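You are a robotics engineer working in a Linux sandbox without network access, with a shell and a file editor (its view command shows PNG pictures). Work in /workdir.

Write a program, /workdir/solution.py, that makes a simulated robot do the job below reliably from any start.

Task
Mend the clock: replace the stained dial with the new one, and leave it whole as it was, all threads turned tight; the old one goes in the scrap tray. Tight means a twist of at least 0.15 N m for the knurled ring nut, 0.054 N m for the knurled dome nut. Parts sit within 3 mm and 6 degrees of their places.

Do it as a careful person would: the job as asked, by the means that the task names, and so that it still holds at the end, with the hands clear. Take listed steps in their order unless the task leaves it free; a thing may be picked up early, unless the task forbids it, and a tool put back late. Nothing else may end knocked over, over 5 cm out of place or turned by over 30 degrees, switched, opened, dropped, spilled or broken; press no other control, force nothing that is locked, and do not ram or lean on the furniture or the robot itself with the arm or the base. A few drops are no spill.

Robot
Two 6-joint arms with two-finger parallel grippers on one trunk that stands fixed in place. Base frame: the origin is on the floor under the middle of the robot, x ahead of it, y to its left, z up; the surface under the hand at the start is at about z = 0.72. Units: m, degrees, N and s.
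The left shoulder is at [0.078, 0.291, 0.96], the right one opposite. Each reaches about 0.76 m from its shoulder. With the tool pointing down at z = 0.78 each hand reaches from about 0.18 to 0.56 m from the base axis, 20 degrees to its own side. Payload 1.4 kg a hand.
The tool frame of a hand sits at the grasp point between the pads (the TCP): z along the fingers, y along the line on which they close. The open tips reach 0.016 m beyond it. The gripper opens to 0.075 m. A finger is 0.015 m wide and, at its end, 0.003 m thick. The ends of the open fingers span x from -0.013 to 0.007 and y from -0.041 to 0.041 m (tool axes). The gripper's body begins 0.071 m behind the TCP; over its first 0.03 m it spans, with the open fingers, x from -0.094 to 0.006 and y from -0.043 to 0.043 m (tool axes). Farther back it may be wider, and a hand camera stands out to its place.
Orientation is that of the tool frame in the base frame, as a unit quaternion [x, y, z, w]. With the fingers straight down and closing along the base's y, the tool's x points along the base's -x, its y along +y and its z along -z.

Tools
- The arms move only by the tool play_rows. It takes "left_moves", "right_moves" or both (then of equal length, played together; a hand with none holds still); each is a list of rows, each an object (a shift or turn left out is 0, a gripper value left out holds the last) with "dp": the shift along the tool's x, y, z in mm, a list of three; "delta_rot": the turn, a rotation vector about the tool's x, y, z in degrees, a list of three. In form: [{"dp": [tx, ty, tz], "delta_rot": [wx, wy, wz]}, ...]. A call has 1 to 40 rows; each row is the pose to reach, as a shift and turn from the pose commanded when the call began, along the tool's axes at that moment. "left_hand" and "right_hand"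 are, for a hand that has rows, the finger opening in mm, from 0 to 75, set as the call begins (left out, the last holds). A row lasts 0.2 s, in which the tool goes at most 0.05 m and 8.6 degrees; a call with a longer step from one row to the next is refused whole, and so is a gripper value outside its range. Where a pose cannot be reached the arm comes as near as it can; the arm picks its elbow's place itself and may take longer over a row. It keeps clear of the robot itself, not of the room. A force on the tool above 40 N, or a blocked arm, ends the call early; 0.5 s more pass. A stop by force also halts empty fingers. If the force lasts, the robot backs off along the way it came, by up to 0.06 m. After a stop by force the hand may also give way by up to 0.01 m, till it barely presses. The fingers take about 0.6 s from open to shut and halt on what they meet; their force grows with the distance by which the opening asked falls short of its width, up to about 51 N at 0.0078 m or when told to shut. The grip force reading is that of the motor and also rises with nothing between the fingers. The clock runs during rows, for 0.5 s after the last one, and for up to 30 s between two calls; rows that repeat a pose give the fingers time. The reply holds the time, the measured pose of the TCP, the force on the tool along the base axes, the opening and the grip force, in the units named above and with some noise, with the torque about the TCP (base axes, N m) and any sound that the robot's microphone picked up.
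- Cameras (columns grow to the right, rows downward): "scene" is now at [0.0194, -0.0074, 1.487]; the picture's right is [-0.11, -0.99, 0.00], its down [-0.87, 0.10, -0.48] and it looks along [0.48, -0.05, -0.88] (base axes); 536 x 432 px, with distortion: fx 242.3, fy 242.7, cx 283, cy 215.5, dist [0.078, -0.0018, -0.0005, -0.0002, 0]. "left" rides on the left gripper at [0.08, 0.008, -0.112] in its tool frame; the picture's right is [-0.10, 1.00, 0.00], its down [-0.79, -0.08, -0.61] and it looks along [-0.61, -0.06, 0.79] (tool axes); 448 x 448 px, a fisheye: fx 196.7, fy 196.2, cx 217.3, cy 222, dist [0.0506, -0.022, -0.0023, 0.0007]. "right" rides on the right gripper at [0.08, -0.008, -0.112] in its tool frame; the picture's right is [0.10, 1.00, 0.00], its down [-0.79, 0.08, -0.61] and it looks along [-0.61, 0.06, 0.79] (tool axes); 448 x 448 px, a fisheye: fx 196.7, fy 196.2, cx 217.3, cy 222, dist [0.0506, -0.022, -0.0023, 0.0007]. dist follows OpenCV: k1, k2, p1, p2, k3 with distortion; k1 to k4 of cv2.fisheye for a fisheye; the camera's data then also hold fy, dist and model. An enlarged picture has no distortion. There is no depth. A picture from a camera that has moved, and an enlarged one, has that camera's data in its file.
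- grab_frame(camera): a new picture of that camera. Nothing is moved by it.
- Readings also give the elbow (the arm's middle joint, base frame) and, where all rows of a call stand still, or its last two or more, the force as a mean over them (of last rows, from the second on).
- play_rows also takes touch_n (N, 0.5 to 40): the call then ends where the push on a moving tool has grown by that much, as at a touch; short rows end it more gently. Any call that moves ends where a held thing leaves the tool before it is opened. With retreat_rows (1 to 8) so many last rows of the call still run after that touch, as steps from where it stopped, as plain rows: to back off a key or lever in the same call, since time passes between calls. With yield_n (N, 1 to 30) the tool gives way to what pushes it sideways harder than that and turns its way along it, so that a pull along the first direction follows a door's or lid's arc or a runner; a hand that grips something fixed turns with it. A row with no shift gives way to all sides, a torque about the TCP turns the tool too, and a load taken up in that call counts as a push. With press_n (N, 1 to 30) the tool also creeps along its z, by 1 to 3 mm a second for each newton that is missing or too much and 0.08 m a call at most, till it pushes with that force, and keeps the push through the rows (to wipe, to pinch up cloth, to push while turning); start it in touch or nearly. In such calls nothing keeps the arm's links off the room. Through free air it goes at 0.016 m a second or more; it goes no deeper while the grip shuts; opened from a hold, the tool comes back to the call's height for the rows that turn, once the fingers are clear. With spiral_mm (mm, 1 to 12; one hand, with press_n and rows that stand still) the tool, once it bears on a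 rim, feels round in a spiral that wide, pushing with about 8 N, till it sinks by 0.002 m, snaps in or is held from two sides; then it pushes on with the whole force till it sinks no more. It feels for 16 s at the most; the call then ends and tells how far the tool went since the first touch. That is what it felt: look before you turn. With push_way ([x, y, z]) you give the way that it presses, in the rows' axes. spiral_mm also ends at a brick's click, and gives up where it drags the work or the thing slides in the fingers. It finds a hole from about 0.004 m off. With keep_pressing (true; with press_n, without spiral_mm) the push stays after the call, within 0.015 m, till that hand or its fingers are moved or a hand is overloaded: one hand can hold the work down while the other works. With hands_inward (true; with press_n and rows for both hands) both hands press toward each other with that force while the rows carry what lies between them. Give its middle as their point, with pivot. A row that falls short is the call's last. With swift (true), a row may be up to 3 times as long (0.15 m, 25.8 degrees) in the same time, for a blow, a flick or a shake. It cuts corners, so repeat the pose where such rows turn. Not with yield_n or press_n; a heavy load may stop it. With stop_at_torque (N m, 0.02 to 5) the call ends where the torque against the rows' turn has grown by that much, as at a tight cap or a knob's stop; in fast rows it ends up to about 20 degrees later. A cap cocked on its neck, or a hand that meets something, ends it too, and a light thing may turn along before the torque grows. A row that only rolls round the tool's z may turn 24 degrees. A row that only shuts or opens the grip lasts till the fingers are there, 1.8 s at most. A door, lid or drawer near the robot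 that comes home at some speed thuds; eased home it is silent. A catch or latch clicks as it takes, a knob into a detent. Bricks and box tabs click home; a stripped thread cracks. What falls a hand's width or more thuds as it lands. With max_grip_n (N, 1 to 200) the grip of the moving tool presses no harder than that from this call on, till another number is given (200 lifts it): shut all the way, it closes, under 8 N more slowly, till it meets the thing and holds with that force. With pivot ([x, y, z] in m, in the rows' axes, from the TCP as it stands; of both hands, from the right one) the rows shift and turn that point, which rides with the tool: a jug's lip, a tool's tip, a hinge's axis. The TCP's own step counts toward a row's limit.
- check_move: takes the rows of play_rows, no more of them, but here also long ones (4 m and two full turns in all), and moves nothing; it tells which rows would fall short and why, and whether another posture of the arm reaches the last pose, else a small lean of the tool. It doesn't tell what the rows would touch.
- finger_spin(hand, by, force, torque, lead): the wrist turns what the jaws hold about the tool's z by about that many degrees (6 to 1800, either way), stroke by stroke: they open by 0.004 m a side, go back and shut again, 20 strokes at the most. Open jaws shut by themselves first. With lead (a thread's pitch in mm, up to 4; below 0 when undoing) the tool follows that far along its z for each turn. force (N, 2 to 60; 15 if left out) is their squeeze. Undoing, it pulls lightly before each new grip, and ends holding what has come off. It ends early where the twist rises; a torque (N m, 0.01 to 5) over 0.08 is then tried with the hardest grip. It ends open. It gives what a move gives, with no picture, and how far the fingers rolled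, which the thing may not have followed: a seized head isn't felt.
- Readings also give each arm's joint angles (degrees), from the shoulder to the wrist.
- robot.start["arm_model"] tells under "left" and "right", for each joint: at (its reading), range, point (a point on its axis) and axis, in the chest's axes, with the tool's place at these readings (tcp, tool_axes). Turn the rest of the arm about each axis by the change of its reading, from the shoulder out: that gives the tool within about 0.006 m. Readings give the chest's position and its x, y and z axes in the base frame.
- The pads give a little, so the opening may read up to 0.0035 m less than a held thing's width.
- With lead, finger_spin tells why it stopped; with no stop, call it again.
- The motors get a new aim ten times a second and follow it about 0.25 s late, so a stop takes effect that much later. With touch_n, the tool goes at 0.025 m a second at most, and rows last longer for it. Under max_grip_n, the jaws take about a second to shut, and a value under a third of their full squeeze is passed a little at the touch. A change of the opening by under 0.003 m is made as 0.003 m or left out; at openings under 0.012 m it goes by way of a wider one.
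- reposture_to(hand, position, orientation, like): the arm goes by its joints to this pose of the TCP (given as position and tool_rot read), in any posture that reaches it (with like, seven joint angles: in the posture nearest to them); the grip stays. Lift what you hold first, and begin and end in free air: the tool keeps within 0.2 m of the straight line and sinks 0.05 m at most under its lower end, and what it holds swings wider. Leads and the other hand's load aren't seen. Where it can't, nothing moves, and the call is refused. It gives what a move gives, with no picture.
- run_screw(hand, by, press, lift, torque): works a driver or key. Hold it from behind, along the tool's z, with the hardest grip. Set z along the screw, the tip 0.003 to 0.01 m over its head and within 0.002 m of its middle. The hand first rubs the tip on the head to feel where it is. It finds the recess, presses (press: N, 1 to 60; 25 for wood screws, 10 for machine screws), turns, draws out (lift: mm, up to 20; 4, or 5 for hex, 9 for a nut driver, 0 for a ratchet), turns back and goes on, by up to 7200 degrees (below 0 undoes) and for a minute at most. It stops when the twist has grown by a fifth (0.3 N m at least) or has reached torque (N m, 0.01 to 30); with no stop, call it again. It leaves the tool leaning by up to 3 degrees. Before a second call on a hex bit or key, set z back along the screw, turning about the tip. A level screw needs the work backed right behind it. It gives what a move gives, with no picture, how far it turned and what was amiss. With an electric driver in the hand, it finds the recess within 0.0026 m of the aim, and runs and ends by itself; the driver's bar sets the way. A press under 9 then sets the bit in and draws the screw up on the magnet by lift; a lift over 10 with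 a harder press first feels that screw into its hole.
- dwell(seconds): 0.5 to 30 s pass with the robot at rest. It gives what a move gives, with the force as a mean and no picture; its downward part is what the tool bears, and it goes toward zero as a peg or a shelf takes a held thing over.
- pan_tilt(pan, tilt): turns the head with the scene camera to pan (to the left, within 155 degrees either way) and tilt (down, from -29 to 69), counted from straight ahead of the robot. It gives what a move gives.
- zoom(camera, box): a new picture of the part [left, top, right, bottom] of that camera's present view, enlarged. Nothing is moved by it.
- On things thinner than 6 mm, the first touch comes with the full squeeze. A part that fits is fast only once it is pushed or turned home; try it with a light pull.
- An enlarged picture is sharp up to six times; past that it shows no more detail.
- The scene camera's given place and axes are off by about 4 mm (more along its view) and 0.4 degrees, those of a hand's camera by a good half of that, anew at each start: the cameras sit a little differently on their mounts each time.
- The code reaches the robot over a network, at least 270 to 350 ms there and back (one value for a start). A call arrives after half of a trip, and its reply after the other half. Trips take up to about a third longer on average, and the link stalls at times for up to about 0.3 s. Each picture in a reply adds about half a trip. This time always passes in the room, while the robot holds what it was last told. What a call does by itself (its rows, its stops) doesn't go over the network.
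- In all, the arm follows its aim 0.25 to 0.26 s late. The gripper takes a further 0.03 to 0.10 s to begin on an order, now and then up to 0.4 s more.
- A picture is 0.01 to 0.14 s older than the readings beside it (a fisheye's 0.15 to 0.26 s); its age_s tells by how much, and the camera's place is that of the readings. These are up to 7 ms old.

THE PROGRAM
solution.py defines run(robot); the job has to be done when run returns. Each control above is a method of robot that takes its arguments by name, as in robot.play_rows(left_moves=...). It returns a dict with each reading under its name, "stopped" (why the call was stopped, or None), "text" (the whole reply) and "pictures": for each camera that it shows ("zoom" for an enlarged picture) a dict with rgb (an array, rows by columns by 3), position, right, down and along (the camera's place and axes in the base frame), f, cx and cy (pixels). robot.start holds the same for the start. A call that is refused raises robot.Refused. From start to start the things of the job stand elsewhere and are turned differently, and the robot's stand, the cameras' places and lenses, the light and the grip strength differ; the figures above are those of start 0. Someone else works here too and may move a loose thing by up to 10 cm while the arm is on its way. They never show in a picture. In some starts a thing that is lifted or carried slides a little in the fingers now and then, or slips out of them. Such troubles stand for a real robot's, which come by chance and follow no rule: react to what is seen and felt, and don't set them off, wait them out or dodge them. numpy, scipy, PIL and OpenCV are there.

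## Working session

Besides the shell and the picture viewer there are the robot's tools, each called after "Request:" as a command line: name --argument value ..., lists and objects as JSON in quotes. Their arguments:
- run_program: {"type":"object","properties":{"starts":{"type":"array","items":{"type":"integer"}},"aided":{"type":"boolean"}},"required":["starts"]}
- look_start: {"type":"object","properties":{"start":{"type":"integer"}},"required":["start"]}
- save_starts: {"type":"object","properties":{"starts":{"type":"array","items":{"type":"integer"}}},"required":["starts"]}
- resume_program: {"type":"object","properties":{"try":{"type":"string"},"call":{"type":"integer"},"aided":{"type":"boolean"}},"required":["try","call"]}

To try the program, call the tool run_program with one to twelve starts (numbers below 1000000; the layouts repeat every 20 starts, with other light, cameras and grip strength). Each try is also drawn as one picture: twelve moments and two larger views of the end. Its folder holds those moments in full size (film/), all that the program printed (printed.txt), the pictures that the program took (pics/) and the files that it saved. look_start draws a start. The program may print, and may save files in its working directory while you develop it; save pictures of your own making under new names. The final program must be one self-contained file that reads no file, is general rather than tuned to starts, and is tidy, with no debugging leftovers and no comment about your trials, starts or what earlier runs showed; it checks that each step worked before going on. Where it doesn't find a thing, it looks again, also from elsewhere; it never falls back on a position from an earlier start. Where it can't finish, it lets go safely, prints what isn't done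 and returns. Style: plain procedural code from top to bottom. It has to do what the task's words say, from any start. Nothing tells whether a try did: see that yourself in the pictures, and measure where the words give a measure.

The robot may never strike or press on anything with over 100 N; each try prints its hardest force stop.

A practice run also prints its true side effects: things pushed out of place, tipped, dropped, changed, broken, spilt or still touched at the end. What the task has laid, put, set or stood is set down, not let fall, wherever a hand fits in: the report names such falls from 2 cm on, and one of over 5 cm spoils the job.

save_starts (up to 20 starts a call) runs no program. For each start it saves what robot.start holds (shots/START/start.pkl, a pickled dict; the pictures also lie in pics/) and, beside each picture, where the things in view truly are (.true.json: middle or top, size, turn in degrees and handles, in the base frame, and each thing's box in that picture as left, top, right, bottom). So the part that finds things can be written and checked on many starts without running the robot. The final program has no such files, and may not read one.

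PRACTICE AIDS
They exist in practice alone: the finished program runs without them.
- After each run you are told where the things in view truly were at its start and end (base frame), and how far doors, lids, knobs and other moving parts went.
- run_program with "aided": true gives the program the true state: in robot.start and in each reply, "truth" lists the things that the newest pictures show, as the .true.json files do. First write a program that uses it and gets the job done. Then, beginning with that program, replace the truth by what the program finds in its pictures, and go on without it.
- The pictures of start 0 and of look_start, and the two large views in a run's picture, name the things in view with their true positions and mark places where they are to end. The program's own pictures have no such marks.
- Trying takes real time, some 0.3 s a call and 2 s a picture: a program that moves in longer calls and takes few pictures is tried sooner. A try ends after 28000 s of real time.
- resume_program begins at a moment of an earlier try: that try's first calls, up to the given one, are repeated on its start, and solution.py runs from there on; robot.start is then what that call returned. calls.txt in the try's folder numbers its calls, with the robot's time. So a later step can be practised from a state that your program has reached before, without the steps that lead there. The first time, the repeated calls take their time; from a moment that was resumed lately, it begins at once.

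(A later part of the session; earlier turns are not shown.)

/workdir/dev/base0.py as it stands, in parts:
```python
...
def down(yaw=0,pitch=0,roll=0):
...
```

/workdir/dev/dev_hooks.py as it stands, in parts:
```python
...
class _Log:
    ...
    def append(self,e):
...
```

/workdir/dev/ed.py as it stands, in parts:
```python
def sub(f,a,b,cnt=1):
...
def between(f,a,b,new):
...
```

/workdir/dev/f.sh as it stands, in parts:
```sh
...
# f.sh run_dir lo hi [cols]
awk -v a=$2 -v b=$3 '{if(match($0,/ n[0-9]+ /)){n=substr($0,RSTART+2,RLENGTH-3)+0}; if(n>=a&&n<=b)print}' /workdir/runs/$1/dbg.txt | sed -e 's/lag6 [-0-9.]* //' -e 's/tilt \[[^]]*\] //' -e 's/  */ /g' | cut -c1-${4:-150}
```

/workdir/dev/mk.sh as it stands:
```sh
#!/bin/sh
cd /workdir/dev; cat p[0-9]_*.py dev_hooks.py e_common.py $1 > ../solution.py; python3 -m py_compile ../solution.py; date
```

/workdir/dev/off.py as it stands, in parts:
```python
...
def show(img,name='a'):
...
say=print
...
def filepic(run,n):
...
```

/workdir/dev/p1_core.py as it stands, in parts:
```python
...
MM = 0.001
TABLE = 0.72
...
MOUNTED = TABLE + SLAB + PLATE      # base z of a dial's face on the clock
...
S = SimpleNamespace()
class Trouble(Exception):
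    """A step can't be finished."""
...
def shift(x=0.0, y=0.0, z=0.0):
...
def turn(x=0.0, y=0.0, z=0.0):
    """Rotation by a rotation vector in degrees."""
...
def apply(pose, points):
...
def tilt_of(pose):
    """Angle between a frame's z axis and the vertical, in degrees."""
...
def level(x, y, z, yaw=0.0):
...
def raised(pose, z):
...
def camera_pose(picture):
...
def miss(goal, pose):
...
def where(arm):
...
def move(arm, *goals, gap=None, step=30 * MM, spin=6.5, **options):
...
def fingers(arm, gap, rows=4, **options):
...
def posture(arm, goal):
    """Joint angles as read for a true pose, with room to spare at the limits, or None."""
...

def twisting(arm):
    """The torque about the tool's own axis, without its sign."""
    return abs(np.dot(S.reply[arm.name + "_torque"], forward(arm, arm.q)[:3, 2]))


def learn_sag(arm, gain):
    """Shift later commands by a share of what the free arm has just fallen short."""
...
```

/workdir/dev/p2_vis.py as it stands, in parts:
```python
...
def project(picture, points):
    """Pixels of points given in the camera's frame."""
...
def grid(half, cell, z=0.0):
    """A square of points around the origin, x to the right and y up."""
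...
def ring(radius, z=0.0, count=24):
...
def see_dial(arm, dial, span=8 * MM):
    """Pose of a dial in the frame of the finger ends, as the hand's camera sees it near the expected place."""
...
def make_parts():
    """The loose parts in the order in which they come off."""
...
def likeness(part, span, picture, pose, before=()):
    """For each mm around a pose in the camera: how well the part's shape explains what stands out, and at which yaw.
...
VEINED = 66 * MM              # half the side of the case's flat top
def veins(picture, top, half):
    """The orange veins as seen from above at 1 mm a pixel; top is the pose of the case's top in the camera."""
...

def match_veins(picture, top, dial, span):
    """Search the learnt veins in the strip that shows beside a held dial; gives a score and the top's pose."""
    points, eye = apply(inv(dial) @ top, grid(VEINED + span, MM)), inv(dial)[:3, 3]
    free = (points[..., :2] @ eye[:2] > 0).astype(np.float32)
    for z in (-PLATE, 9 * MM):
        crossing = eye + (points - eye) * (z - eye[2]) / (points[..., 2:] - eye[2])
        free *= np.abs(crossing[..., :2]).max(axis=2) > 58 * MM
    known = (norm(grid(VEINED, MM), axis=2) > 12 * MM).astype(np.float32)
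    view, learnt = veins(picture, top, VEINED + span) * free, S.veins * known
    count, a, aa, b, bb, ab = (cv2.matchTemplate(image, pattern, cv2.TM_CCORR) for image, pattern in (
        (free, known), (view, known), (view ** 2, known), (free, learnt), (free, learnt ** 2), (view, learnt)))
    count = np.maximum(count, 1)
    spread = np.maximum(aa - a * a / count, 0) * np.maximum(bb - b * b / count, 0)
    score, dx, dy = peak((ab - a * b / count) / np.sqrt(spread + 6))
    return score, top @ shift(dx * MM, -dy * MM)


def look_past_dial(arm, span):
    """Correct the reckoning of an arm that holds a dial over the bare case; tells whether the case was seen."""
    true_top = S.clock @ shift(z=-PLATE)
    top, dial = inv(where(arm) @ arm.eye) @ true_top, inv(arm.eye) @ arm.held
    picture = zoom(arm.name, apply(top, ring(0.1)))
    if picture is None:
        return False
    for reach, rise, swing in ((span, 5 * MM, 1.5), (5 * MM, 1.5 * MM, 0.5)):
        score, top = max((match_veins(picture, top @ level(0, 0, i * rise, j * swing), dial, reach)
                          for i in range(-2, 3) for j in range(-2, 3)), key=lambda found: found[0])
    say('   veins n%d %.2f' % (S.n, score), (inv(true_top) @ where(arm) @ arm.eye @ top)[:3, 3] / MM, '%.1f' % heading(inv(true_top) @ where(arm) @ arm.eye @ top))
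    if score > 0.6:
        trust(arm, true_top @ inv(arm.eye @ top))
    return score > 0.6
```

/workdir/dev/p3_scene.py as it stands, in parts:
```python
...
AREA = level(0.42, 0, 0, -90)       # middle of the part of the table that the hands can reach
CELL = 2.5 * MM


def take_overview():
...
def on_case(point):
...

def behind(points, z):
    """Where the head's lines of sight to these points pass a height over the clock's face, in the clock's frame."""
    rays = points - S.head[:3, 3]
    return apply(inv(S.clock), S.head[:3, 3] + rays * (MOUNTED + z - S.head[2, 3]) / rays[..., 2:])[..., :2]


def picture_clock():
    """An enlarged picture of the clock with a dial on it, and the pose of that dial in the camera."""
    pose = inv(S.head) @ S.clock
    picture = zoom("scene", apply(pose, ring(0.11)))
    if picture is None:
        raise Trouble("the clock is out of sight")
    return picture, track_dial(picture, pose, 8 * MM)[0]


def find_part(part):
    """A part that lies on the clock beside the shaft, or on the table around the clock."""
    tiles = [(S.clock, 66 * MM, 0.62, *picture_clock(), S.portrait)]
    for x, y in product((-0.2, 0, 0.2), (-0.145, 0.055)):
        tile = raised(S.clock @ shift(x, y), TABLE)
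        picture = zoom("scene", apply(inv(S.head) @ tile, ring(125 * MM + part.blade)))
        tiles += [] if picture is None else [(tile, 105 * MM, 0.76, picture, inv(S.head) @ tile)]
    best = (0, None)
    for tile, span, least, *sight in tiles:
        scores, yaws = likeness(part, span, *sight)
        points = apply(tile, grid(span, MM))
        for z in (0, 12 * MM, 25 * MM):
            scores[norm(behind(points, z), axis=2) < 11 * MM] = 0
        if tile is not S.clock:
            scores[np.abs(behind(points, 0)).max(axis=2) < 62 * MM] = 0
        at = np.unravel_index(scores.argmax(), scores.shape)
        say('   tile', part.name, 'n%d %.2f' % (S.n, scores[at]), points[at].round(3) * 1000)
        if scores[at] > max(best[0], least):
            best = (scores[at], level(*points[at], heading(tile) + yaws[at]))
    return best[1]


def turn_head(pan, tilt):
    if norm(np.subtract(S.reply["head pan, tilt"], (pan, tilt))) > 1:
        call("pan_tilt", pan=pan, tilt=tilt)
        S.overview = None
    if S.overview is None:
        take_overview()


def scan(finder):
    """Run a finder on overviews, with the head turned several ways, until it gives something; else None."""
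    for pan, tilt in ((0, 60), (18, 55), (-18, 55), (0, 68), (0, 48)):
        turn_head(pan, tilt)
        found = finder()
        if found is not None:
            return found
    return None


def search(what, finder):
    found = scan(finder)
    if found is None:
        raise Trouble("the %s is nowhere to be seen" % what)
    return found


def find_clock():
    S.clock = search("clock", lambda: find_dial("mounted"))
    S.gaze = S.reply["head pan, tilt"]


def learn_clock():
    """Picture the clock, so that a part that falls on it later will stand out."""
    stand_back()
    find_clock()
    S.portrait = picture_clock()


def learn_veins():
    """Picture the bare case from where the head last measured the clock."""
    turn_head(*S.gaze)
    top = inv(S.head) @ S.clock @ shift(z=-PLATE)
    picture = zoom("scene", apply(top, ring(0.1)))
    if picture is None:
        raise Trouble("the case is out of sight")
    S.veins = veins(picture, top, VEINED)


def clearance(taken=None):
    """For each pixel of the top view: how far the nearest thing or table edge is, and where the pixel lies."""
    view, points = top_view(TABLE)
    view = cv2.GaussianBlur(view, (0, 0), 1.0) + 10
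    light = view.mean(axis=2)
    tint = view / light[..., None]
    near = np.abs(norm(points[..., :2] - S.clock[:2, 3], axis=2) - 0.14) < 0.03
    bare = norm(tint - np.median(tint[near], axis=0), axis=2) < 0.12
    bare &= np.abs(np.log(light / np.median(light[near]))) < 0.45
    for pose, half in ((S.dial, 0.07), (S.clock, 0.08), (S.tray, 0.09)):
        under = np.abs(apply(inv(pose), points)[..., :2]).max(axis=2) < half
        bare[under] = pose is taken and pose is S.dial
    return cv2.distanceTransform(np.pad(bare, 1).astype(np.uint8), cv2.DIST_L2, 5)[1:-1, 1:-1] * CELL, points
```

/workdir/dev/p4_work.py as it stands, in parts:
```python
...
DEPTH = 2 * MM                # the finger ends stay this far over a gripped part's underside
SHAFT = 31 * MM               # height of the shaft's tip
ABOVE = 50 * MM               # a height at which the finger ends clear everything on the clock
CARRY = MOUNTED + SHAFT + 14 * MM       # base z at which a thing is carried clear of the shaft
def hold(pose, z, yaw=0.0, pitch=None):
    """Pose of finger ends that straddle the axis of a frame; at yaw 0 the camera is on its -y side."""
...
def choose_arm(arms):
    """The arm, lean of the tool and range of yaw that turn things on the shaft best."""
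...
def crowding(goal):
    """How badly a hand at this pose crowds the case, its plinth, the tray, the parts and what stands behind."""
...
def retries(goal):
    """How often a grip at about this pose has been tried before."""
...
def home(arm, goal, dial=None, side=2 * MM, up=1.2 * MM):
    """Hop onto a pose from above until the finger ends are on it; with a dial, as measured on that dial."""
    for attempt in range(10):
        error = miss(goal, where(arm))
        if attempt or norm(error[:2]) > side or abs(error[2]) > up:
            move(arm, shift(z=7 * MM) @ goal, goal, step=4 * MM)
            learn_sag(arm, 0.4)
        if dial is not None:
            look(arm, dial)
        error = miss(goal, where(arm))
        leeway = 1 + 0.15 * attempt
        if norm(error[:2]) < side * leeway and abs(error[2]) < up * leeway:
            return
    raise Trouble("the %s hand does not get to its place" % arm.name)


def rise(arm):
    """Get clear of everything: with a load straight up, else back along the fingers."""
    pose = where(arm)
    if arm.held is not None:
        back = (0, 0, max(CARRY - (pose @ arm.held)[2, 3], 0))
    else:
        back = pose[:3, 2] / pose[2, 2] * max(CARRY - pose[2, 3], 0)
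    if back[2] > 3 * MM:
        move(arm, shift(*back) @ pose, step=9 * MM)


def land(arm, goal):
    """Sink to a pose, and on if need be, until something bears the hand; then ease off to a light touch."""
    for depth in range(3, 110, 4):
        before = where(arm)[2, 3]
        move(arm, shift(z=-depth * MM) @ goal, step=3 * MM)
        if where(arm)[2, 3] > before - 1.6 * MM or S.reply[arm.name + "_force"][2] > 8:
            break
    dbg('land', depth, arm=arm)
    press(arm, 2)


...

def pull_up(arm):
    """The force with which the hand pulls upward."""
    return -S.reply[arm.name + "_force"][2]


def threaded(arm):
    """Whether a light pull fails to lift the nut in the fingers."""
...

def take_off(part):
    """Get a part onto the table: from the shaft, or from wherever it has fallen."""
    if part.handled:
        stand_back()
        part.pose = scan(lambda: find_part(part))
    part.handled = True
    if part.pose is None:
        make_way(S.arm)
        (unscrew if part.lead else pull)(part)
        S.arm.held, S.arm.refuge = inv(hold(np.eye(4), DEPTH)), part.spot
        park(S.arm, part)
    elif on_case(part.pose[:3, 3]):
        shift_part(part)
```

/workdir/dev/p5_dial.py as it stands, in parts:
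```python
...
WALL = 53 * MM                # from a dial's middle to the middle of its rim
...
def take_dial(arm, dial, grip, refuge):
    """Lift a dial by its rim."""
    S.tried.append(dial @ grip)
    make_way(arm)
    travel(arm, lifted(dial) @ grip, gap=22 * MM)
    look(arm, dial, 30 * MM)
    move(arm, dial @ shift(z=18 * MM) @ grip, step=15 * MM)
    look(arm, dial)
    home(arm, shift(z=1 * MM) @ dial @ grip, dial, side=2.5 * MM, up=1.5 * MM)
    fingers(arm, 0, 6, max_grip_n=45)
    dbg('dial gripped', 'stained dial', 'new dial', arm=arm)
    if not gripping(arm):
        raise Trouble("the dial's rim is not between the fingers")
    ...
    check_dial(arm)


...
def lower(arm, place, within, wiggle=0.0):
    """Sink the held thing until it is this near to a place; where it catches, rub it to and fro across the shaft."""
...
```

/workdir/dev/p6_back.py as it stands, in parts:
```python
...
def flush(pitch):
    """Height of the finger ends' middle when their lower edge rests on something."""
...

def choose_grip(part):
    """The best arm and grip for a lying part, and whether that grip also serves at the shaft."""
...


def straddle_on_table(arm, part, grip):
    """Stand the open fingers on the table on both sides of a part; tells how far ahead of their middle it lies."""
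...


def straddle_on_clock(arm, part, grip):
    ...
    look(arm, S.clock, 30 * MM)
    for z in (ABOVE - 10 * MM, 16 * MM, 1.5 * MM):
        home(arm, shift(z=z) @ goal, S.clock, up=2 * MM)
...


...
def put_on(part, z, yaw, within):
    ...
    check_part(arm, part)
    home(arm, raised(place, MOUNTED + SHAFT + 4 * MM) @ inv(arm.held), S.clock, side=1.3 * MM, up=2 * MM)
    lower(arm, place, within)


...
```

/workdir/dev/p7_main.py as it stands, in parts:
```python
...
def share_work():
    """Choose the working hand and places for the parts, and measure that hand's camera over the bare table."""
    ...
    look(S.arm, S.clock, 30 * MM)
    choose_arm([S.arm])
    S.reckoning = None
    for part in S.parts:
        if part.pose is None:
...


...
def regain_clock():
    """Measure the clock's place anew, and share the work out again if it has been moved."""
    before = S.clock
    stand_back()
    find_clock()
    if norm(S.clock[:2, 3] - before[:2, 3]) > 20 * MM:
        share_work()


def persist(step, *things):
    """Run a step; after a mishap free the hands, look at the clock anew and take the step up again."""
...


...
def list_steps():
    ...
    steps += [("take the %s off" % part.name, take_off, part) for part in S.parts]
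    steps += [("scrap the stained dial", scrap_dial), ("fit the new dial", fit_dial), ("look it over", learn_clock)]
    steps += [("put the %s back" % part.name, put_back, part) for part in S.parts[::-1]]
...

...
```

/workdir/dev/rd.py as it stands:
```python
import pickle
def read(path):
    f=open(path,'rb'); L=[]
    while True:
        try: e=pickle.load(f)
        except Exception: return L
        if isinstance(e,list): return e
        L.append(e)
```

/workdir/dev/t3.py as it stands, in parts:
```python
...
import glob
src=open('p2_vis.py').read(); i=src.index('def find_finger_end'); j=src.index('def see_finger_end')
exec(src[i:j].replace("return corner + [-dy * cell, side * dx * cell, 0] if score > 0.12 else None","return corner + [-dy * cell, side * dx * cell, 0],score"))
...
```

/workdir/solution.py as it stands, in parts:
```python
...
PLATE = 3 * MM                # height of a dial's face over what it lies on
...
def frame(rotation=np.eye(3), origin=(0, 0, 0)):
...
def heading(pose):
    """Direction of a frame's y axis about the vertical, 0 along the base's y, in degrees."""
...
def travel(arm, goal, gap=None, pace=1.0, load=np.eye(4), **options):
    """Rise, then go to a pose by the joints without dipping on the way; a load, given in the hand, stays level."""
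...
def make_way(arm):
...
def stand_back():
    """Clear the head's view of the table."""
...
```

```bash
cd /workdir/runs; ls -d 0[23]* | sed 's/_start/:/' | tr '\n' ' '; echo; grep -a -h "^   \[" 0[23]*/dbg.txt | sed -e 's/^   \[[0-9]* //' -e 's/[0-9.]\+/N/g' | cut -c1-170 | sort | uniq -c | sort -rn | head -30; grep -a -B3 "MISHAP" 03[0-6]*/dbg.txt | grep -v start17 | sed -e 's/lag6 [-0-9.]* //' -e 's/tilt \[[^]]*\] //' -e 's/  */ /g' -e 's/.dbg.txt//' | cut -c1-170 | head -90
```

```text
020:2 021:2 022:2 023:2 024:2 025:2 026:0 026:10 026:14 026:16 026:19 026:2 026:3 026:5 027:16 028:16 029:1 029:4 029:6 029:7 029:8 029:9 030:11 030:12 030:13 030:15 030:17 030:18 031:7 032:11 032:13 032:17 032:20 032:22 032:23 032:25 032:30 032:34 032:35 033:17 034:34 035:13 035:17 035:20 035:23 035:30 035:34 035:35 035:8 036:17 036:21 036:24 036:26 036:27 036:28 036:29 036:31 036:32 036:33 036:34 036:36 037:17 037:40 037:42 037:43 037:44 037:45 037:50 037:52 037:54 037:56 037:58 037:59 038:100 038:101 038:102 038:103 038:104 038:105 038:106 038:107 038:108 038:109 038:110 038:117 
    808 play_rows] ['stops so far: N, the hardest at N N']
    102 play_rows] ['heard: pop']
     72 play_rows] ['heard: snap']
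     60 play_rows] ['stopped in row N (right hand): the torque grew by the amount asked; the commanded pose is now the measured one']
     16 play_rows] ['stopped in row N (left hand): the torque grew by the amount asked; the commanded pose is now the measured one']
      8 dwell] ['stops so far: N, the hardest at N N']
      6 play_rows] ['heard: snap', 'stops so far: N, the hardest at N N']
      5 play_rows] ['stops so far: N, the hardest at N N', 'stopped in row N (left hand): the torque grew by the amount asked; the commanded pose is now the measured one']
      4 play_rows] ['stops so far: N, the hardest at N N', 'stopped in row N (right hand): the force on the tool passed its limit at N N (the readings are from after the stop); t
      3 play_rows] ['stops so far: N, the hardest at N N', 'stopped in row N (right hand): the torque grew by the amount asked; the commanded pose is now the measured one']
      2 play_rows] ['stopped in row N (left hand): the held thing left the tool; the commanded pose is now the measured one']
      2 play_rows] ['heard: thud']
      1 play_rows] ['stopped in row N (right hand): the held thing left the tool; the commanded pose is now the measured one']
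      1 play_rows] ["left hand out of reach, approached as far as the arm can: row N (row N: the arm can't take that pose from this posture; short by N m and N degrees"]
030_start11- look n66 [-0.15 -0.13 0.19] [ 0.05 -0.06 0.01]
030_start11-turned n67 t165 [ 2.3 0.7 35.2] gap 13.0 F [3.5, 2.8, 0.1] T 0.02 9 32.5 [0.418, -0.041] yaw -49.0 tilt 1 z 0.784
030_start11-turned n73 t182 [ 0.3 2.8 33.2] gap 3.1 F [3.5, 4.5, -3.1] T 0.05 10 32.4 [0.402, -0.032] yaw -169.0 tilt 90 z 0.75
030_start11:MISHAP 73 the dome nut is not between the fingers
--
030_start11- look n127 [-2.68 -0.1 0.24] [0.22 0.14 0.24]
030_start11- look n129 [-0.62 -0.61 0.16] [-0.05 0. 0.05]
030_start11- look n131 [0.08 0.11 0.04] [ 0.07 -0.03 0.02]
030_start11:MISHAP 132 the dome nut is not between the fingers
--
030_start11- look n187 [-0.06 -0.1 0.21] [ 0.05 -0.06 -0.01]
030_start11- look n189 [-0.35 -0.35 -0.01] [-0.02 0.01 0.09]
030_start11- look n191 [-0.21 -0.11 -0.06] [-0.02 0.02 -0.07]
030_start11:MISHAP 192 the dome nut is not between the fingers
--
030_start11- look n247 [-0.13 0.2 -0.14] [-0.02 0.02 0. ]
030_start11- look n249 [-0.13 -0.54 0.11] [-0.02 -0. 0.08]
030_start11- look n251 [-0.15 -0.14 -0.17] [-0. 0.04 -0.06]
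030_start11:MISHAP 252 the dome nut is not between the fingers
--
030_start11- look n307 [ 0.07 -0.47 0.16] [-0.05 -0.01 0.07]
030_start11- look n309 [-0.36 -0.1 -0.23] [ 0.07 -0.01 0.02]
030_start11- look n311 [-0.34 -0.16 0.25] [-0.04 0.05 -0.04]
030_start11:MISHAP 312 the dome nut is not between the fingers
--
030_start11- look n375 [-0.04 -0.01 0.22] [-0.02 0.04 -0.01]
030_start11- look n377 [1.74 0.93 0.08] [ 0.03 -0.12 -0.2 ]
030_start11- look n379 [ 0.46 0.48 -0.44] [ 0.03 -0. -0.01]
030_start11:MISHAP 380 the dome nut is not between the fingers
--
030_start11- look n435 [ 0.41 -0.75 -0.42] [-0.1 -0.02 -0. ]
030_start11- look n437 [-0.44 0.78 0.34] [ 0.12 -0.02 0.02]
030_start11- look n439 [0.22 0.36 0.18] [ 0.07 -0.03 -0.05]
030_start11:MISHAP 440 the dome nut is not between the fingers
--
030_start12- look n187 [ 1.28 0.63 -0.82] [-0.13 -0.04 -0.23]
030_start12-turned n188 t440 [ 1. 1.2 13.5] gap 22.6 F [1.1, 0.6, -1.1] T 0.05 9 8.4 [0.419, -0.041] yaw -55.0 tilt 0 z 0.763
030_start12- [191 play_rows] ['stopped in row 10 (right hand): the held thing left the tool; the commanded pose is now the measured one']
030_start12:MISHAP 191 stopped in row 10 (right hand): the held thing left the tool; the commanded pose is now the measured one
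--
030_start13-== checkpoint 0 call 0
030_start13-## find the things
030_start13:MISHAP 18 the hand's camera does not make out its fingers
030_start13:MISHAP 36 the hand's camera does not make out its fingers
030_start13:MISHAP 54 the hand's camera does not make out its fingers
030_start13:MISHAP 72 the hand's camera does not make out its fingers
030_start13:MISHAP 90 the hand's camera does not make out its fingers
030_start13:MISHAP 108 the hand's camera does not make out its fingers
030_start13:MISHAP 126 the hand's camera does not make out its fingers
--
030_start15- held n269 [-0. -0.1 0.3 0.1 0.3 0.1]
030_start15- veins n270 0.89 [0.56 1.3 0. ] 0.0
030_start15-hover n270 t588 [51.2 -2.9 47.3] gap 3.1 F [-0.7, -1.5, -0.3] T 0.02 [0.416, -0.039] yaw -90.0 tilt 1 z 0.795 [0.413, -0.04] yaw -90.0 tilt 0 z 0.72
030_start15:MISHAP 280 the left hand does not get to its place
--
030_start15- look n303 [-0.07 -0.04 -0.64] [ 0.05 0.09 -0.08]
030_start15-dial gripped n304 t651 [-218.5 96. -27.3] gap 3.1 F [-3.2, 0.1, 1.3] T 0.01 [0.501, -0.294] yaw -90.0 tilt 0 z 0.724 [0.569, 0.171] yaw 175.0 tilt 0 z 0.72
030_start15- [306 play_rows] ['stopped in row 6 (left hand): the held thing left the tool; the commanded pose is now the measured one']
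030_start15:MISHAP 306 stopped in row 6 (left hand): the held thing left the tool; the commanded pose is now the measured one
--
030_start15- held n338 [-0. -0. 0.2 0. 0.2 0.1]
030_start15- veins n339 0.91 [5.99 7.02 8.5 ] 0.5
030_start15-hover n339 t710 [49. -7.1 33.6] gap 3.1 F [1.2, -1.3, -1.4] T 0.02 [0.418, -0.039] yaw -90.0 tilt 1 z 0.787 [0.413, -0.04] yaw -90.0 tilt 0 z 0.72
030_start15:MISHAP 349 the left hand does not get to its place
--
--
--
--
--
--
--
--
--
--
--
--
--
--
--
032_start20-grip ring nut 0.00 left 8 0 True
032_start20- see ring nut n315 0.58 [-1.7 1.2] -0.0 like 0
032_start20- see ring nut n318 0.01 [0.19 0.65] 0.0 like 0
032_start20:MISHAP 318 the ring nut is not where it was
--
032_start23-lower n548 t1136 [ 3.7 -0. 30.7] gap 12.7 F [1.2, -0.7, 4.3] T 0.02 3 9 [ 0.9 -3.9 1.5] [0.469, 0.056] yaw -61.0 tilt 2 z 0.784
032_start23-lower n549 t1139 [-1. 4.9 29.9] gap 12.7 F [-3.5, 1.5, 3.7] T 0.04 4 9 [4.7 1.7 0.7] [0.473, 0.056] yaw -62.0 tilt 1 z 0.784
032_start23-lowered n550 t1141 [ 2.7 6. 31.4] gap 12.7 F [3.7, -2.0, 1.0] T 0.02 [ 6.6 -1.7 2.2] [0.475, 0.056] yaw -61.0 tilt 1 z 0.784
032_start23:MISHAP 550 the hole does not find the shaft
--
032_start25- see hour hand n335 0.60 [-0.24 -0.15] -0.0 like 0
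```

```bash
cd /workdir/runs; for s in 44 45 54; do echo "== $s"; head -c 900 037_start$s/printed.txt; done; grep -a -n "grip \|MISHAP" 037_start45/dbg.txt | head; 
```

```text
== 44
inject from step 1
right 0 (-72, 150)
DROP 1 66 [123. -32.  47.] [(array([101., -28., -27.]), 180)]
Mishap: dropped.
DROP 2 95 [15.  7. 45.] [(array([35., 34.,  4.]), 0)]
Mishap: dropped.
Mishap: the right hand does not get to its place.
Mishap: stopped in row 4 (right hand): the force on the tool passed its limit at 40 N (the readings are from after the stop); the commanded pose is now the measured one.
Mishap: a pose is beyond the left arm's reach.
Mishap: the right hand does not get to its place.
== 45
inject from step 3
right 0 (-72, 150)
DROP 3 134 [25. -3. 51.] [(array([25.,  2.,  4.]), 0)]
Mishap: dropped.
Mishap: the right hand does not get to its place.
Mishap: the right hand does not get to its place.
Mishap: the right hand does not get to its place.
== 54
inject from step 1
right 0 (-84, 132)
DROP 1 72 [ 39. -98.  47.] [(array([  42., -111.,  -26.]), 90)]
Mishap: dropped.
DROP 2 104 [ 15. -11.  49.] [(array([20.,  7.,  5.]), 90)]
Mishap: dropped.
Mishap: the right hand does not get to its place.
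Mishap: the right hand does not get to its place.
DROP 3 309 [ -16. -103.   49.] [(array([  -8., -182.,  -29.]), 0)]
Mishap: dropped.
80:MISHAP 134 dropped
90:grip hour hand 3.14 right 0 15 True
105:MISHAP 178 the right hand does not get to its place
115:grip hour hand 3.49 right 0 0 True
133:MISHAP 230 the right hand does not get to its place
143:grip hour hand 3.79 right 0 -15 True
161:MISHAP 282 the right hand does not get to its place
171:grip hour hand 4.24 right 0 15 True
```

```bash
cd /workdir; python3 dev/mp.py 038_start117 6 250 326-439 451
```

```text
[326, 330, 334, 335, 340, 341, 402, 403, 405, 407, 408, 415, 416, 418, 420, 422, 424, 426, 428, 430, 433, 435, 439, 451]
```

View /workdir/pics/a.png

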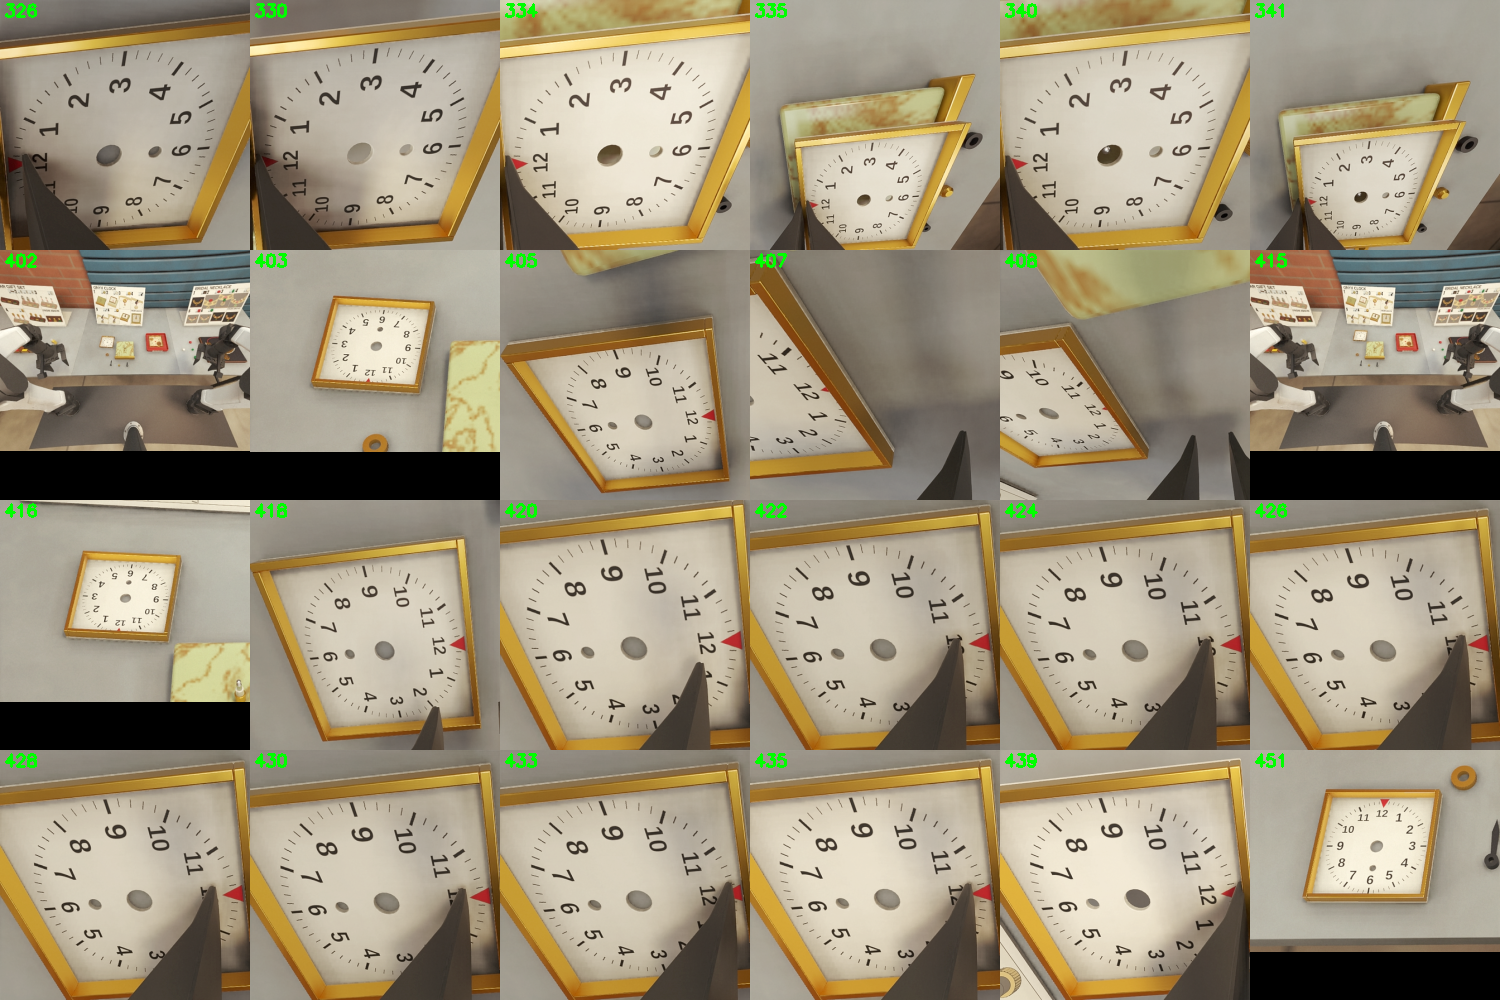

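```bash
cd /workdir/dev; cat ed.py; cat > edit.py <<'E'
from ed import *
# home: a hand that rests on something need not get lower
sub('p4_work.py','''        leeway = 1 + 0.15 * attempt
        if norm(error[:2]) < side * leeway and abs(error[2]) < up * leeway:
            return
''','''        leeway, resting = 1 + 0.15 * attempt, pull_up(arm) < -3.5
        dbg('home', attempt, str((error[:3] / MM).round(1)), arm=arm)
        if norm(error[:2]) < side * leeway and -up * leeway - resting * 2 * MM < error[2] < up * leeway:
            return
''')
sub('p4_work.py','''def pull_up(arm):
    """The force with which the hand pulls upward."""
    return -S.reply[arm.name + "_force"][2]


''','')
sub('p1_core.py','''def twisting(arm):''','''def pull_up(arm):
    """The force with which the hand pulls upward; below 0 it presses down."""
    return -S.reply[arm.name + "_force"][2]


def twisting(arm):''')
sub('p4_work.py','''S.reply[arm.name + "_force"][2] > 8''','''pull_up(arm) < -8''')
sub('p4_work.py','''        move(arm, shift(*back) @ pose, step=9 * MM)
''','''        move(arm, shift(*back) @ pose, step=9 * MM)
        if norm(miss(shift(*back) @ pose, where(arm))[:3]) > 6 * MM:
            learn_sag(arm, 0.7)
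            fingers(arm, None, 2)
''')
sub('p5_dial.py','''    home(arm, shift(z=1 * MM) @ dial @ grip, dial, side=2.5 * MM, up=1.5 * MM)
''','''    home(arm, shift(z=(2 if tilt_of(dial) else 6) * MM) @ dial @ grip, dial, side=2.5 * MM, up=2 * MM)
    if not tilt_of(dial):
        land(arm, shift(z=3 * MM) @ dial @ grip)
''')
sub('p6_back.py','''MOUNTED + SHAFT + 4 * MM) @ inv(arm.held), S.clock, side=1.3 * MM, up=2 * MM)
    lower(arm, place, within)
''','''MOUNTED + SHAFT + 6 * MM) @ inv(arm.held), S.clock, side=1.3 * MM, up=2 * MM)
    lower(arm, place, within)
    dial = see_dial(arm, S.clock)
    say('   on shaft n%d' % S.n, None if dial is None else (inv(dial) @ arm.held)[:3, 3] / MM)
    if dial is None or norm((inv(dial) @ arm.held)[:2, 3]) > 4 * MM:
        raise Trouble("the %s has gone down beside the shaft" % part.name)
''')
between('p6_back.py','def choose_grip(part):','def straddle_on_table','''def cramping(goal, part):
    """How far the fingers, open around a part on the dial, reach into the rim or the ring nut."""
    ends = [(x * MM, side * (part.width / 2 + y * MM), 0) for x, y, side in product((-6, 0, 6), (2, 8), (1, -1))]
    points = apply(inv(S.clock) @ goal, ends)[:, :2]
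    return max(np.abs(points).max() - WALL + 4 * MM, 15 * MM - norm(points, axis=1).min(), 0)


def choose_grip(part):
    """The best arm and grip for a lying part, and whether that grip also serves at the shaft."""
    best = (np.inf,)
    for arm, pitch, yaw in product(S.arms.values(), {S.pitch, 0, 15, 25, 35}, range(-180, 180, 15)):
        askew = bool(part.blade) and abs(yaw) > 15
        serves = arm is S.arm and pitch == S.pitch and not askew and (not part.blade or S.span[0] < yaw < S.span[1])
        cost = (0 if serves else 1) + abs(pitch - S.pitch) / 40 + abs(yaw) / (150 if part.blade and serves else 2000)
        goal = hold(part.pose, 0, yaw, pitch)
        cost += crowding(goal) + 1.1 * retries(goal) + (askew and abs(yaw) < 165)
        cost += cramping(goal, part) / MM if on_case(goal[:3, 3]) else 0
        if cost < best[0] and all(posture(arm, raised(goal, z)) is not None for z in (goal[2, 3], CARRY)):
            best = (cost, arm, pitch, yaw, serves)
    if len(best) == 1:
        raise Trouble("no hand reaches the %s" % part.name)
    _, arm, pitch, yaw, serves = best
    say('grip', part.name, '%.2f' % best[0], arm.name, pitch, yaw, serves)
    if not part.blade:
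        part.pose, yaw = part.pose @ turn(z=yaw), 0
    return arm, hold(np.eye(4), flush(pitch), yaw, pitch), serves


''')
sub('p6_back.py','(ABOVE - 10 * MM, 16 * MM, 1.5 * MM)','(ABOVE - 10 * MM, 16 * MM, DEPTH)')
E
python3 edit.py; grep -n "def straddle_on_table" -B3 -A2 p6_back.py
```

```text
def sub(f,a,b,cnt=1):
    s=open(f).read(); assert a in s,(f,a); open(f,'w').write(s.replace(a,b,cnt))
def between(f,a,b,new):
    s=open(f).read(); i=s.index(a); j=s.index(b,i) if b else len(s); open(f,'w').write(s[:i]+new+s[j:])
35-    return arm, hold(np.eye(4), flush(pitch), yaw, pitch), serves
36-
37-
38:def straddle_on_table(arm, part, grip):
39-    """Stand the open fingers on the table on both sides of a part; tells how far ahead of their middle it lies."""
40-    travel(arm, raised(part.pose, CARRY) @ grip, gap=75 * MM)
```

```bash
cd /workdir; ls runs/038_start106/film; cat runs/038_start106/pics/402_scene.json; echo; cat runs/038_start106/pics/000_right.json; python3 - <<'E'
import cv2,numpy as np
a=cv2.imread('/workdir/runs/038_start106/pics/000_right.png'); b=cv2.imread('/workdir/runs/038_start106/pics/000_left.png')
import glob
f=sorted(glob.glob('/workdir/runs/038_start106/film/*.png')); c=cv2.imread(f[-1]); print(f[-1],c.shape)
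c=cv2.resize(c,(448*c.shape[1]//c.shape[0],448))
cv2.imwrite('/workdir/pics/a.png',(255*(np.hstack([a,b,c])/255.)**0.7).astype(np.uint8))
E
```

```text
00_0s.png
01_154s.png
02_382s.png
03_737s.png
04_929s.png
05_993s.png
06_1057s.png
07_1074s.png
08_1131s.png
09_1188s.png
10_1203s.png
11_1249s.png
{"position": [0.0212, -0.0, 1.4885], "right": [0.0003, -1.0, 0.0], "down": [-0.8666, -0.0002, -0.499], "along": [0.499, 0.0001, -0.8666], "f": 240.8, "cx": 283.0, "cy": 215.5, "fy": 241.2, "dist": [0.078, -0.0018, -0.0005, -0.0002, 0], "model": "radial", "age_s": 0.04}
{"position": [0.2094, -0.278, 1.0923], "right": [-0.0963, 0.9953, 0.0069], "down": [0.7843, 0.0716, 0.6163], "along": [0.6128, 0.0649, -0.7875], "f": 196.7, "cx": 217.3, "cy": 222.0, "fy": 196.2, "dist": [0.0506, -0.022, -0.0023, 0.0007], "model": "fisheye", "age_s": 0.218}/workdir/runs/038_start106/film/11_1249s.png (400, 640, 3)
```

View /workdir/pics/a.png

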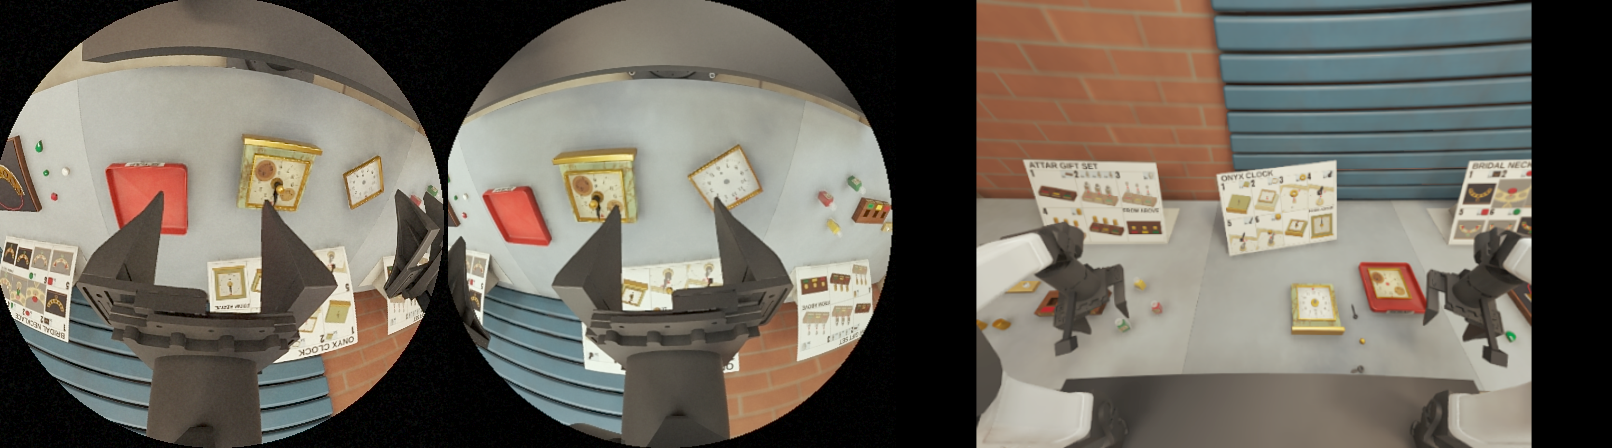

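```bash
cd /workdir/dev; cat > t10.py <<'E'
from off import *
run='038_start106'
def ray(p,px):
    r=least_squares(lambda a: project(p,[[np.sin(a[0]),np.sin(a[1])*np.cos(a[0]),np.cos(a[0])*np.cos(a[1])]])[0]-px,[0.01,0.01]).x
    C=camera_pose(p); return C[:3,3],C[:3,:3]@[np.sin(r[0]),np.sin(r[1])*np.cos(r[0]),np.cos(r[0])*np.cos(r[1])]
h=filepic(run,402); r=filepic(run,'000_right'); l=filepic(run,'000_left')
print(h['rgb'][283:297,283,1]); print(r['rgb'][44:72,170,1])
oh,dh=ray(h,(283,289.5))
for row in (47,57,66):
    o,d=ray(r,(170,row)); t=np.linalg.solve(np.array([dh[[0,2]],-d[[0,2]]]).T,(o-oh)[[0,2]]); print(row,oh+dh*t[0], 'at table',o+d*(0.72-o[2])/d[2],'x=.17',o+d*(0.168-o[0])/d[0])
print('head edge on table',oh+dh*(0.72-oh[2])/dh[2])
S.head=camera_pose(h); S.clock=level(0.37,-0.14,MOUNTED,-90); part=make_parts()[2]; ims=[]
for n,(x,y) in zip(range(407,413),product((-0.2,0,0.2),(-0.145,0.055))):
    tile=raised(S.clock@shift(x,y),TABLE); p=filepic(run,n)
    sc,yaws=likeness(part,105*MM,p,inv(S.head)@tile); at=np.unravel_index(sc.argmax(),sc.shape)
    print(n,sc.max(),apply(tile,grid(105*MM,MM))[at]*1000,yaws[at])
    if y<0: ims.append(p['rgb'])
show(ims)
E
python3 t10.py
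```

```text
[148 148 147 147 150 144  79  79  80  82  81  82  82  82]
[ 80  83  73  39  42  43  43  45  47  51  42 110 157 150 153 152 155 153 150 147 146 130 106 118 119 125 125 128]
47 [0.16 0.   0.87] at table [ 0.13 -0.36  0.72] x=.17 [ 0.17 -0.32  0.89]
57 [0.17 0.   0.84] at table [ 0.15 -0.36  0.72] x=.17 [ 0.17 -0.34  0.82]
66 [0.18 0.   0.8 ] at table [ 0.17 -0.36  0.72] x=.17 [ 0.17 -0.36  0.7 ]
head edge on table [0.2  0.   0.72]
407 0.20125921 [304. -45. 720.] 252
408 0.08008223 [328. -45. 720.] 258
409 0.60872394 [ 295. -209.  720.] 96
410 0.62197936 [435. -67. 720.] 180
411 0.589549 [ 170. -443.  720.] 108
412 0.73210126 [ 347. -266.  720.] 0
```

View /workdir/pics/a.png

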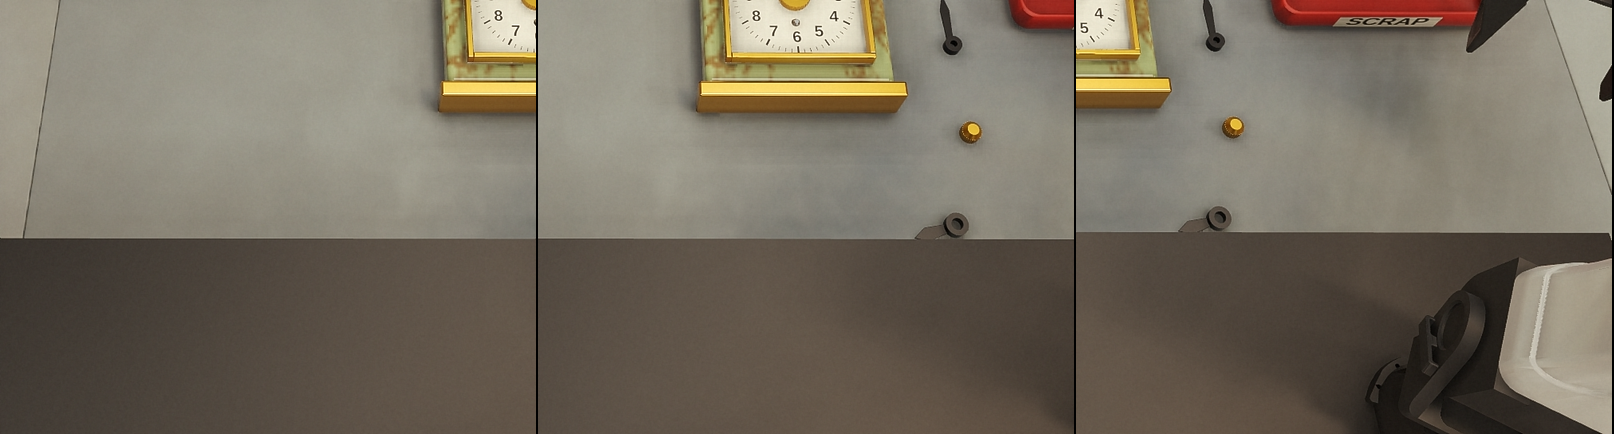

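```bash
cd /workdir/dev; cat > edit.py <<'E'
from ed import *
between('p3_scene.py','def behind(points, z):','def picture_clock','''def behind(eye, points, z):
    """Where the lines of sight from an eye to these points pass a height over the clock's face, in the clock's frame."""
    rays = points - eye
    return apply(inv(S.clock), eye + rays * (MOUNTED + z - eye[2]) / rays[..., 2:])[..., :2]


''')
between('p3_scene.py','def find_part(part):','def turn_head','''def scour(part, tile, span, least, picture, pose, before=()):
    """Score and pose of a part on a square tile, whose pose in the picture's camera is given; 0 and None if it is not there."""
    if picture is None:
        return 0, None
    scores, yaws = likeness(part, span, picture, pose, before)
    points, eye = apply(tile, grid(span, MM)), (tile @ inv(pose))[:3, 3]
    for z in (0, 12 * MM, 25 * MM):
        scores[norm(behind(eye, points, z), axis=2) < 11 * MM] = 0
    if tile is not S.clock:
        scores[np.abs(behind(eye, points, 0)).max(axis=2) < 62 * MM] = 0
    for other in S.parts:
        if other is not part and other.pose is not None:
            scores[norm(points - other.pose[:3, 3], axis=2) < 14 * MM] = 0
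    at = np.unravel_index(scores.argmax(), scores.shape)
    say('   tile', part.name, 'n%d %.2f' % (S.n, scores[at]), points[at].round(3) * 1000)
    return (scores[at], level(*points[at], heading(tile) + yaws[at])) if scores[at] > least else (0, None)


def find_part(part):
    """A part that lies on the clock beside the shaft, or on the table around the clock."""
    finds = [scour(part, S.clock, 66 * MM, 0.62, *picture_clock(), S.portrait)]
    for x, y in product((-0.2, 0, 0.2), (-0.145, 0.055)):
        tile = raised(S.clock @ shift(x, y), TABLE)
        pose = inv(S.head) @ tile
        finds.append(scour(part, tile, 105 * MM, 0.76, zoom("scene", apply(pose, ring(125 * MM + part.blade))), pose))
    return max(finds, key=lambda find: find[0])[1]


''')
between('p3_scene.py','def scan(finder):','def find_clock','''def search(what, finder):
    """Run a finder on overviews, with the head turned several ways, until it gives something."""
    for gaze in GAZES:
        turn_head(*gaze)
        found = finder()
        if found is not None:
            return found
    raise Trouble("the %s is nowhere to be seen" % what)


''')
sub('p3_scene.py','CELL = 2.5 * MM\n','CELL = 2.5 * MM\nGAZES = ((0, 60), (18, 55), (-18, 55), (0, 68), (0, 48))      # pan and tilt of the head\n')
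sub('p3_scene.py','def clearance(','''def find_case():
    """Find the bare case by its veins, in case it has been moved."""
    turn_head(*S.gaze)
    top = inv(S.head) @ S.clock @ shift(z=-PLATE)
    picture = zoom("scene", apply(top, ring(0.2)))
    if picture is None:
        raise Trouble("the case is out of sight")
    for reach, swing in ((0.11, 3), (5 * MM, 0.2)):
        score, top = max((match_veins(picture, top @ turn(z=step * swing), reach) for step in range(-12, 13)),
                         key=lambda found: found[0])
    found = S.head @ top @ shift(z=PLATE)
    say('   case n%d %.2f' % (S.n, score), miss(found, S.clock) * [1e3, 1e3, 1e3, 57.3, 57.3, 57.3])
    if score > 0.6:
        S.clock = found


def clearance(''')
between('p2_vis.py','def match_veins(','    known = (norm','''def match_veins(picture, top, span, dial=None):
    """Search the learnt veins, as far as they show beside a held dial; gives a score and the top's pose."""
    free = np.ones(grid(VEINED + span, MM).shape[:2], np.float32)
    if dial is not None:
        points, eye = apply(inv(dial) @ top, grid(VEINED + span, MM)), inv(dial)[:3, 3]
        free *= points[..., :2] @ eye[:2] > 0
        for z in (-PLATE, 9 * MM):
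            crossing = eye + (points - eye) * (z - eye[2]) / (points[..., 2:] - eye[2])
            free *= np.abs(crossing[..., :2]).max(axis=2) > 58 * MM
''')
sub('p2_vis.py','j * swing), dial, reach)','j * swing), reach, dial)')
sub('p5_dial.py','''        stand_back()
        dial = search("new dial"''','''        stand_back()
        find_case()
        dial = search("new dial"''')
sub('p4_work.py','''def take_off(part):
    """Get a part onto the table: from the shaft, or from wherever it has fallen."""
    if part.handled:
        stand_back()
        part.pose = scan(lambda: find_part(part))
''','''def seek(part):
    """Look for a lost part with the head, then with the hands' cameras around its place; None if none sees it lying."""
    stand_back()
    turn_head(*S.gaze)
    found = find_part(part)
    for x, y in product((-65 * MM, 65 * MM), repeat=2):
        tile = level(*(part.spot[:3, 3] + (x, y, 0)), -90)
        goal = hold(tile @ shift(y=60 * MM), 0.11, 0, 0)
        arms = [arm for arm in (S.arm, *S.arms.values()) if posture(arm, goal) is not None]
        if found is None and arms and crowding(goal) < 1:
            make_way(arms[0])
            travel(arms[0], goal, gap=75 * MM)
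            pose = inv(where(arms[0]) @ arms[0].eye) @ tile
            found = scour(part, tile, 70 * MM, 0.76, zoom(arms[0].name, apply(pose, ring(0.09 + part.blade))), pose)[1]
    return found


def take_off(part):
    """Get a part onto the table: from the shaft, or from wherever it has fallen."""
    if part.handled:
        part.pose = seek(part)
''')
sub('p7_main.py','''    choose_arm([S.arm])
    S.reckoning = None
''','''    choose_arm([S.arm])
    S.reckoning, S.planned = None, S.clock
''')
sub('p7_main.py','''    before = S.clock
    stand_back()
    find_clock()
    if norm(S.clock[:2, 3] - before[:2, 3]) > 20 * MM:
        share_work()
''','''    stand_back()
    find_clock()
    if norm(S.clock[:2, 3] - S.planned[:2, 3]) > 20 * MM:
        share_work()
''')
E
python3 edit.py; cat full.py > tmp.py; ./mk.sh tmp.py; python3 lint.py ../solution.py
cat > t11.py <<'E'
from off import *
import time
run='038_start104'
h=filepic(run,258); S.head=camera_pose(h); S.clock=level(0.32,-0.09,MOUNTED,-90); S.n=0
p=filepic(run,261); top=inv(S.head)@S.clock@shift(z=-PLATE); S.veins=veins(p,top,VEINED)
S.gaze=(0,0); turn_head=lambda *a:None
for n in (262,500):
    zoom=lambda *a: filepic(run,n)
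    t=time.time(); find_case(); print(time.time()-t)
E
python3 t11.py
```

```text
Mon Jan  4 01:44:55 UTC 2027
undefined {'CK'}
unused {'run', 'truth', 'st', 'snap'}Traceback (most recent call last):
  File "/workdir/dev/t11.py", line 9, in <module>
    t=time.time(); find_case(); print(time.time()-t)
                   ~~~~~~~~~^^
  File "/workdir/dev/p3_scene.py", line 197, in find_case
    turn_head(*S.gaze)
    ~~~~~~~~~^^^^^^^^^
  File "/workdir/dev/p3_scene.py", line 156, in turn_head
    if norm(np.subtract(S.reply["head pan, tilt"], (pan, tilt))) > 1:
                        ^^^^^^^
AttributeError: 'types.SimpleNamespace' object has no attribute 'reply'
```

```bash
cd /workdir/dev; sed -i 's/^from off import \*/from off import *\nimport off/; s/turn_head=/off.turn_head=/; s/    zoom=/    off.zoom=/' t11.py; python3 t11.py
```

```text
   case n0 0.83 [ 0.9   1.03  0.   -0.   -0.    0.2 ]
7.3318400382995605
   case n0 0.83 [ 18.97 -46.15   0.     0.    -0.   -11.6 ]
6.623812675476074
```

```bash
cd /workdir/dev; cat > edit.py <<'E'
from ed import *
sub('p3_scene.py','((0.11, 3), (5 * MM, 0.2))','((0.11, 4), (5 * MM, 0.3))')
sub('p3_scene.py','range(-12, 13)','range(-8, 9)')
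sub('p3_scene.py','''    if score > 0.6:
        S.clock = found''','''    if score > 0.6 and norm(miss(found, S.clock) * (1, 1, 1, 0, 0, 0.1)) > 3 * MM:
        S.clock = found''')
sub('p3_scene.py','"""Find the bare case by its veins, in case it has been moved."""','"""Follow the bare case by its veins, should it have been moved."""')
between('p3_scene.py','def learn_clock():','def learn_veins','')
sub('p7_main.py','''    learn_clock()
    S.dial''','''    stand_back()
    find_clock()
    S.portrait = picture_clock()
    S.dial''')
sub('p7_main.py','def persist(','''def look_over():
    """Picture the clock with its new dial, so that a part that falls on it later will stand out."""
    regain_clock()
    S.portrait = picture_clock()


def persist(''')
sub('p7_main.py','learn_clock)','look_over)')
E
python3 edit.py; cat full.py > tmp.py; ./mk.sh tmp.py; python3 lint.py ../solution.py
```

```text
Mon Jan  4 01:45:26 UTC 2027
undefined {'CK'}
unused {'st', 'snap', 'run', 'truth'}
```

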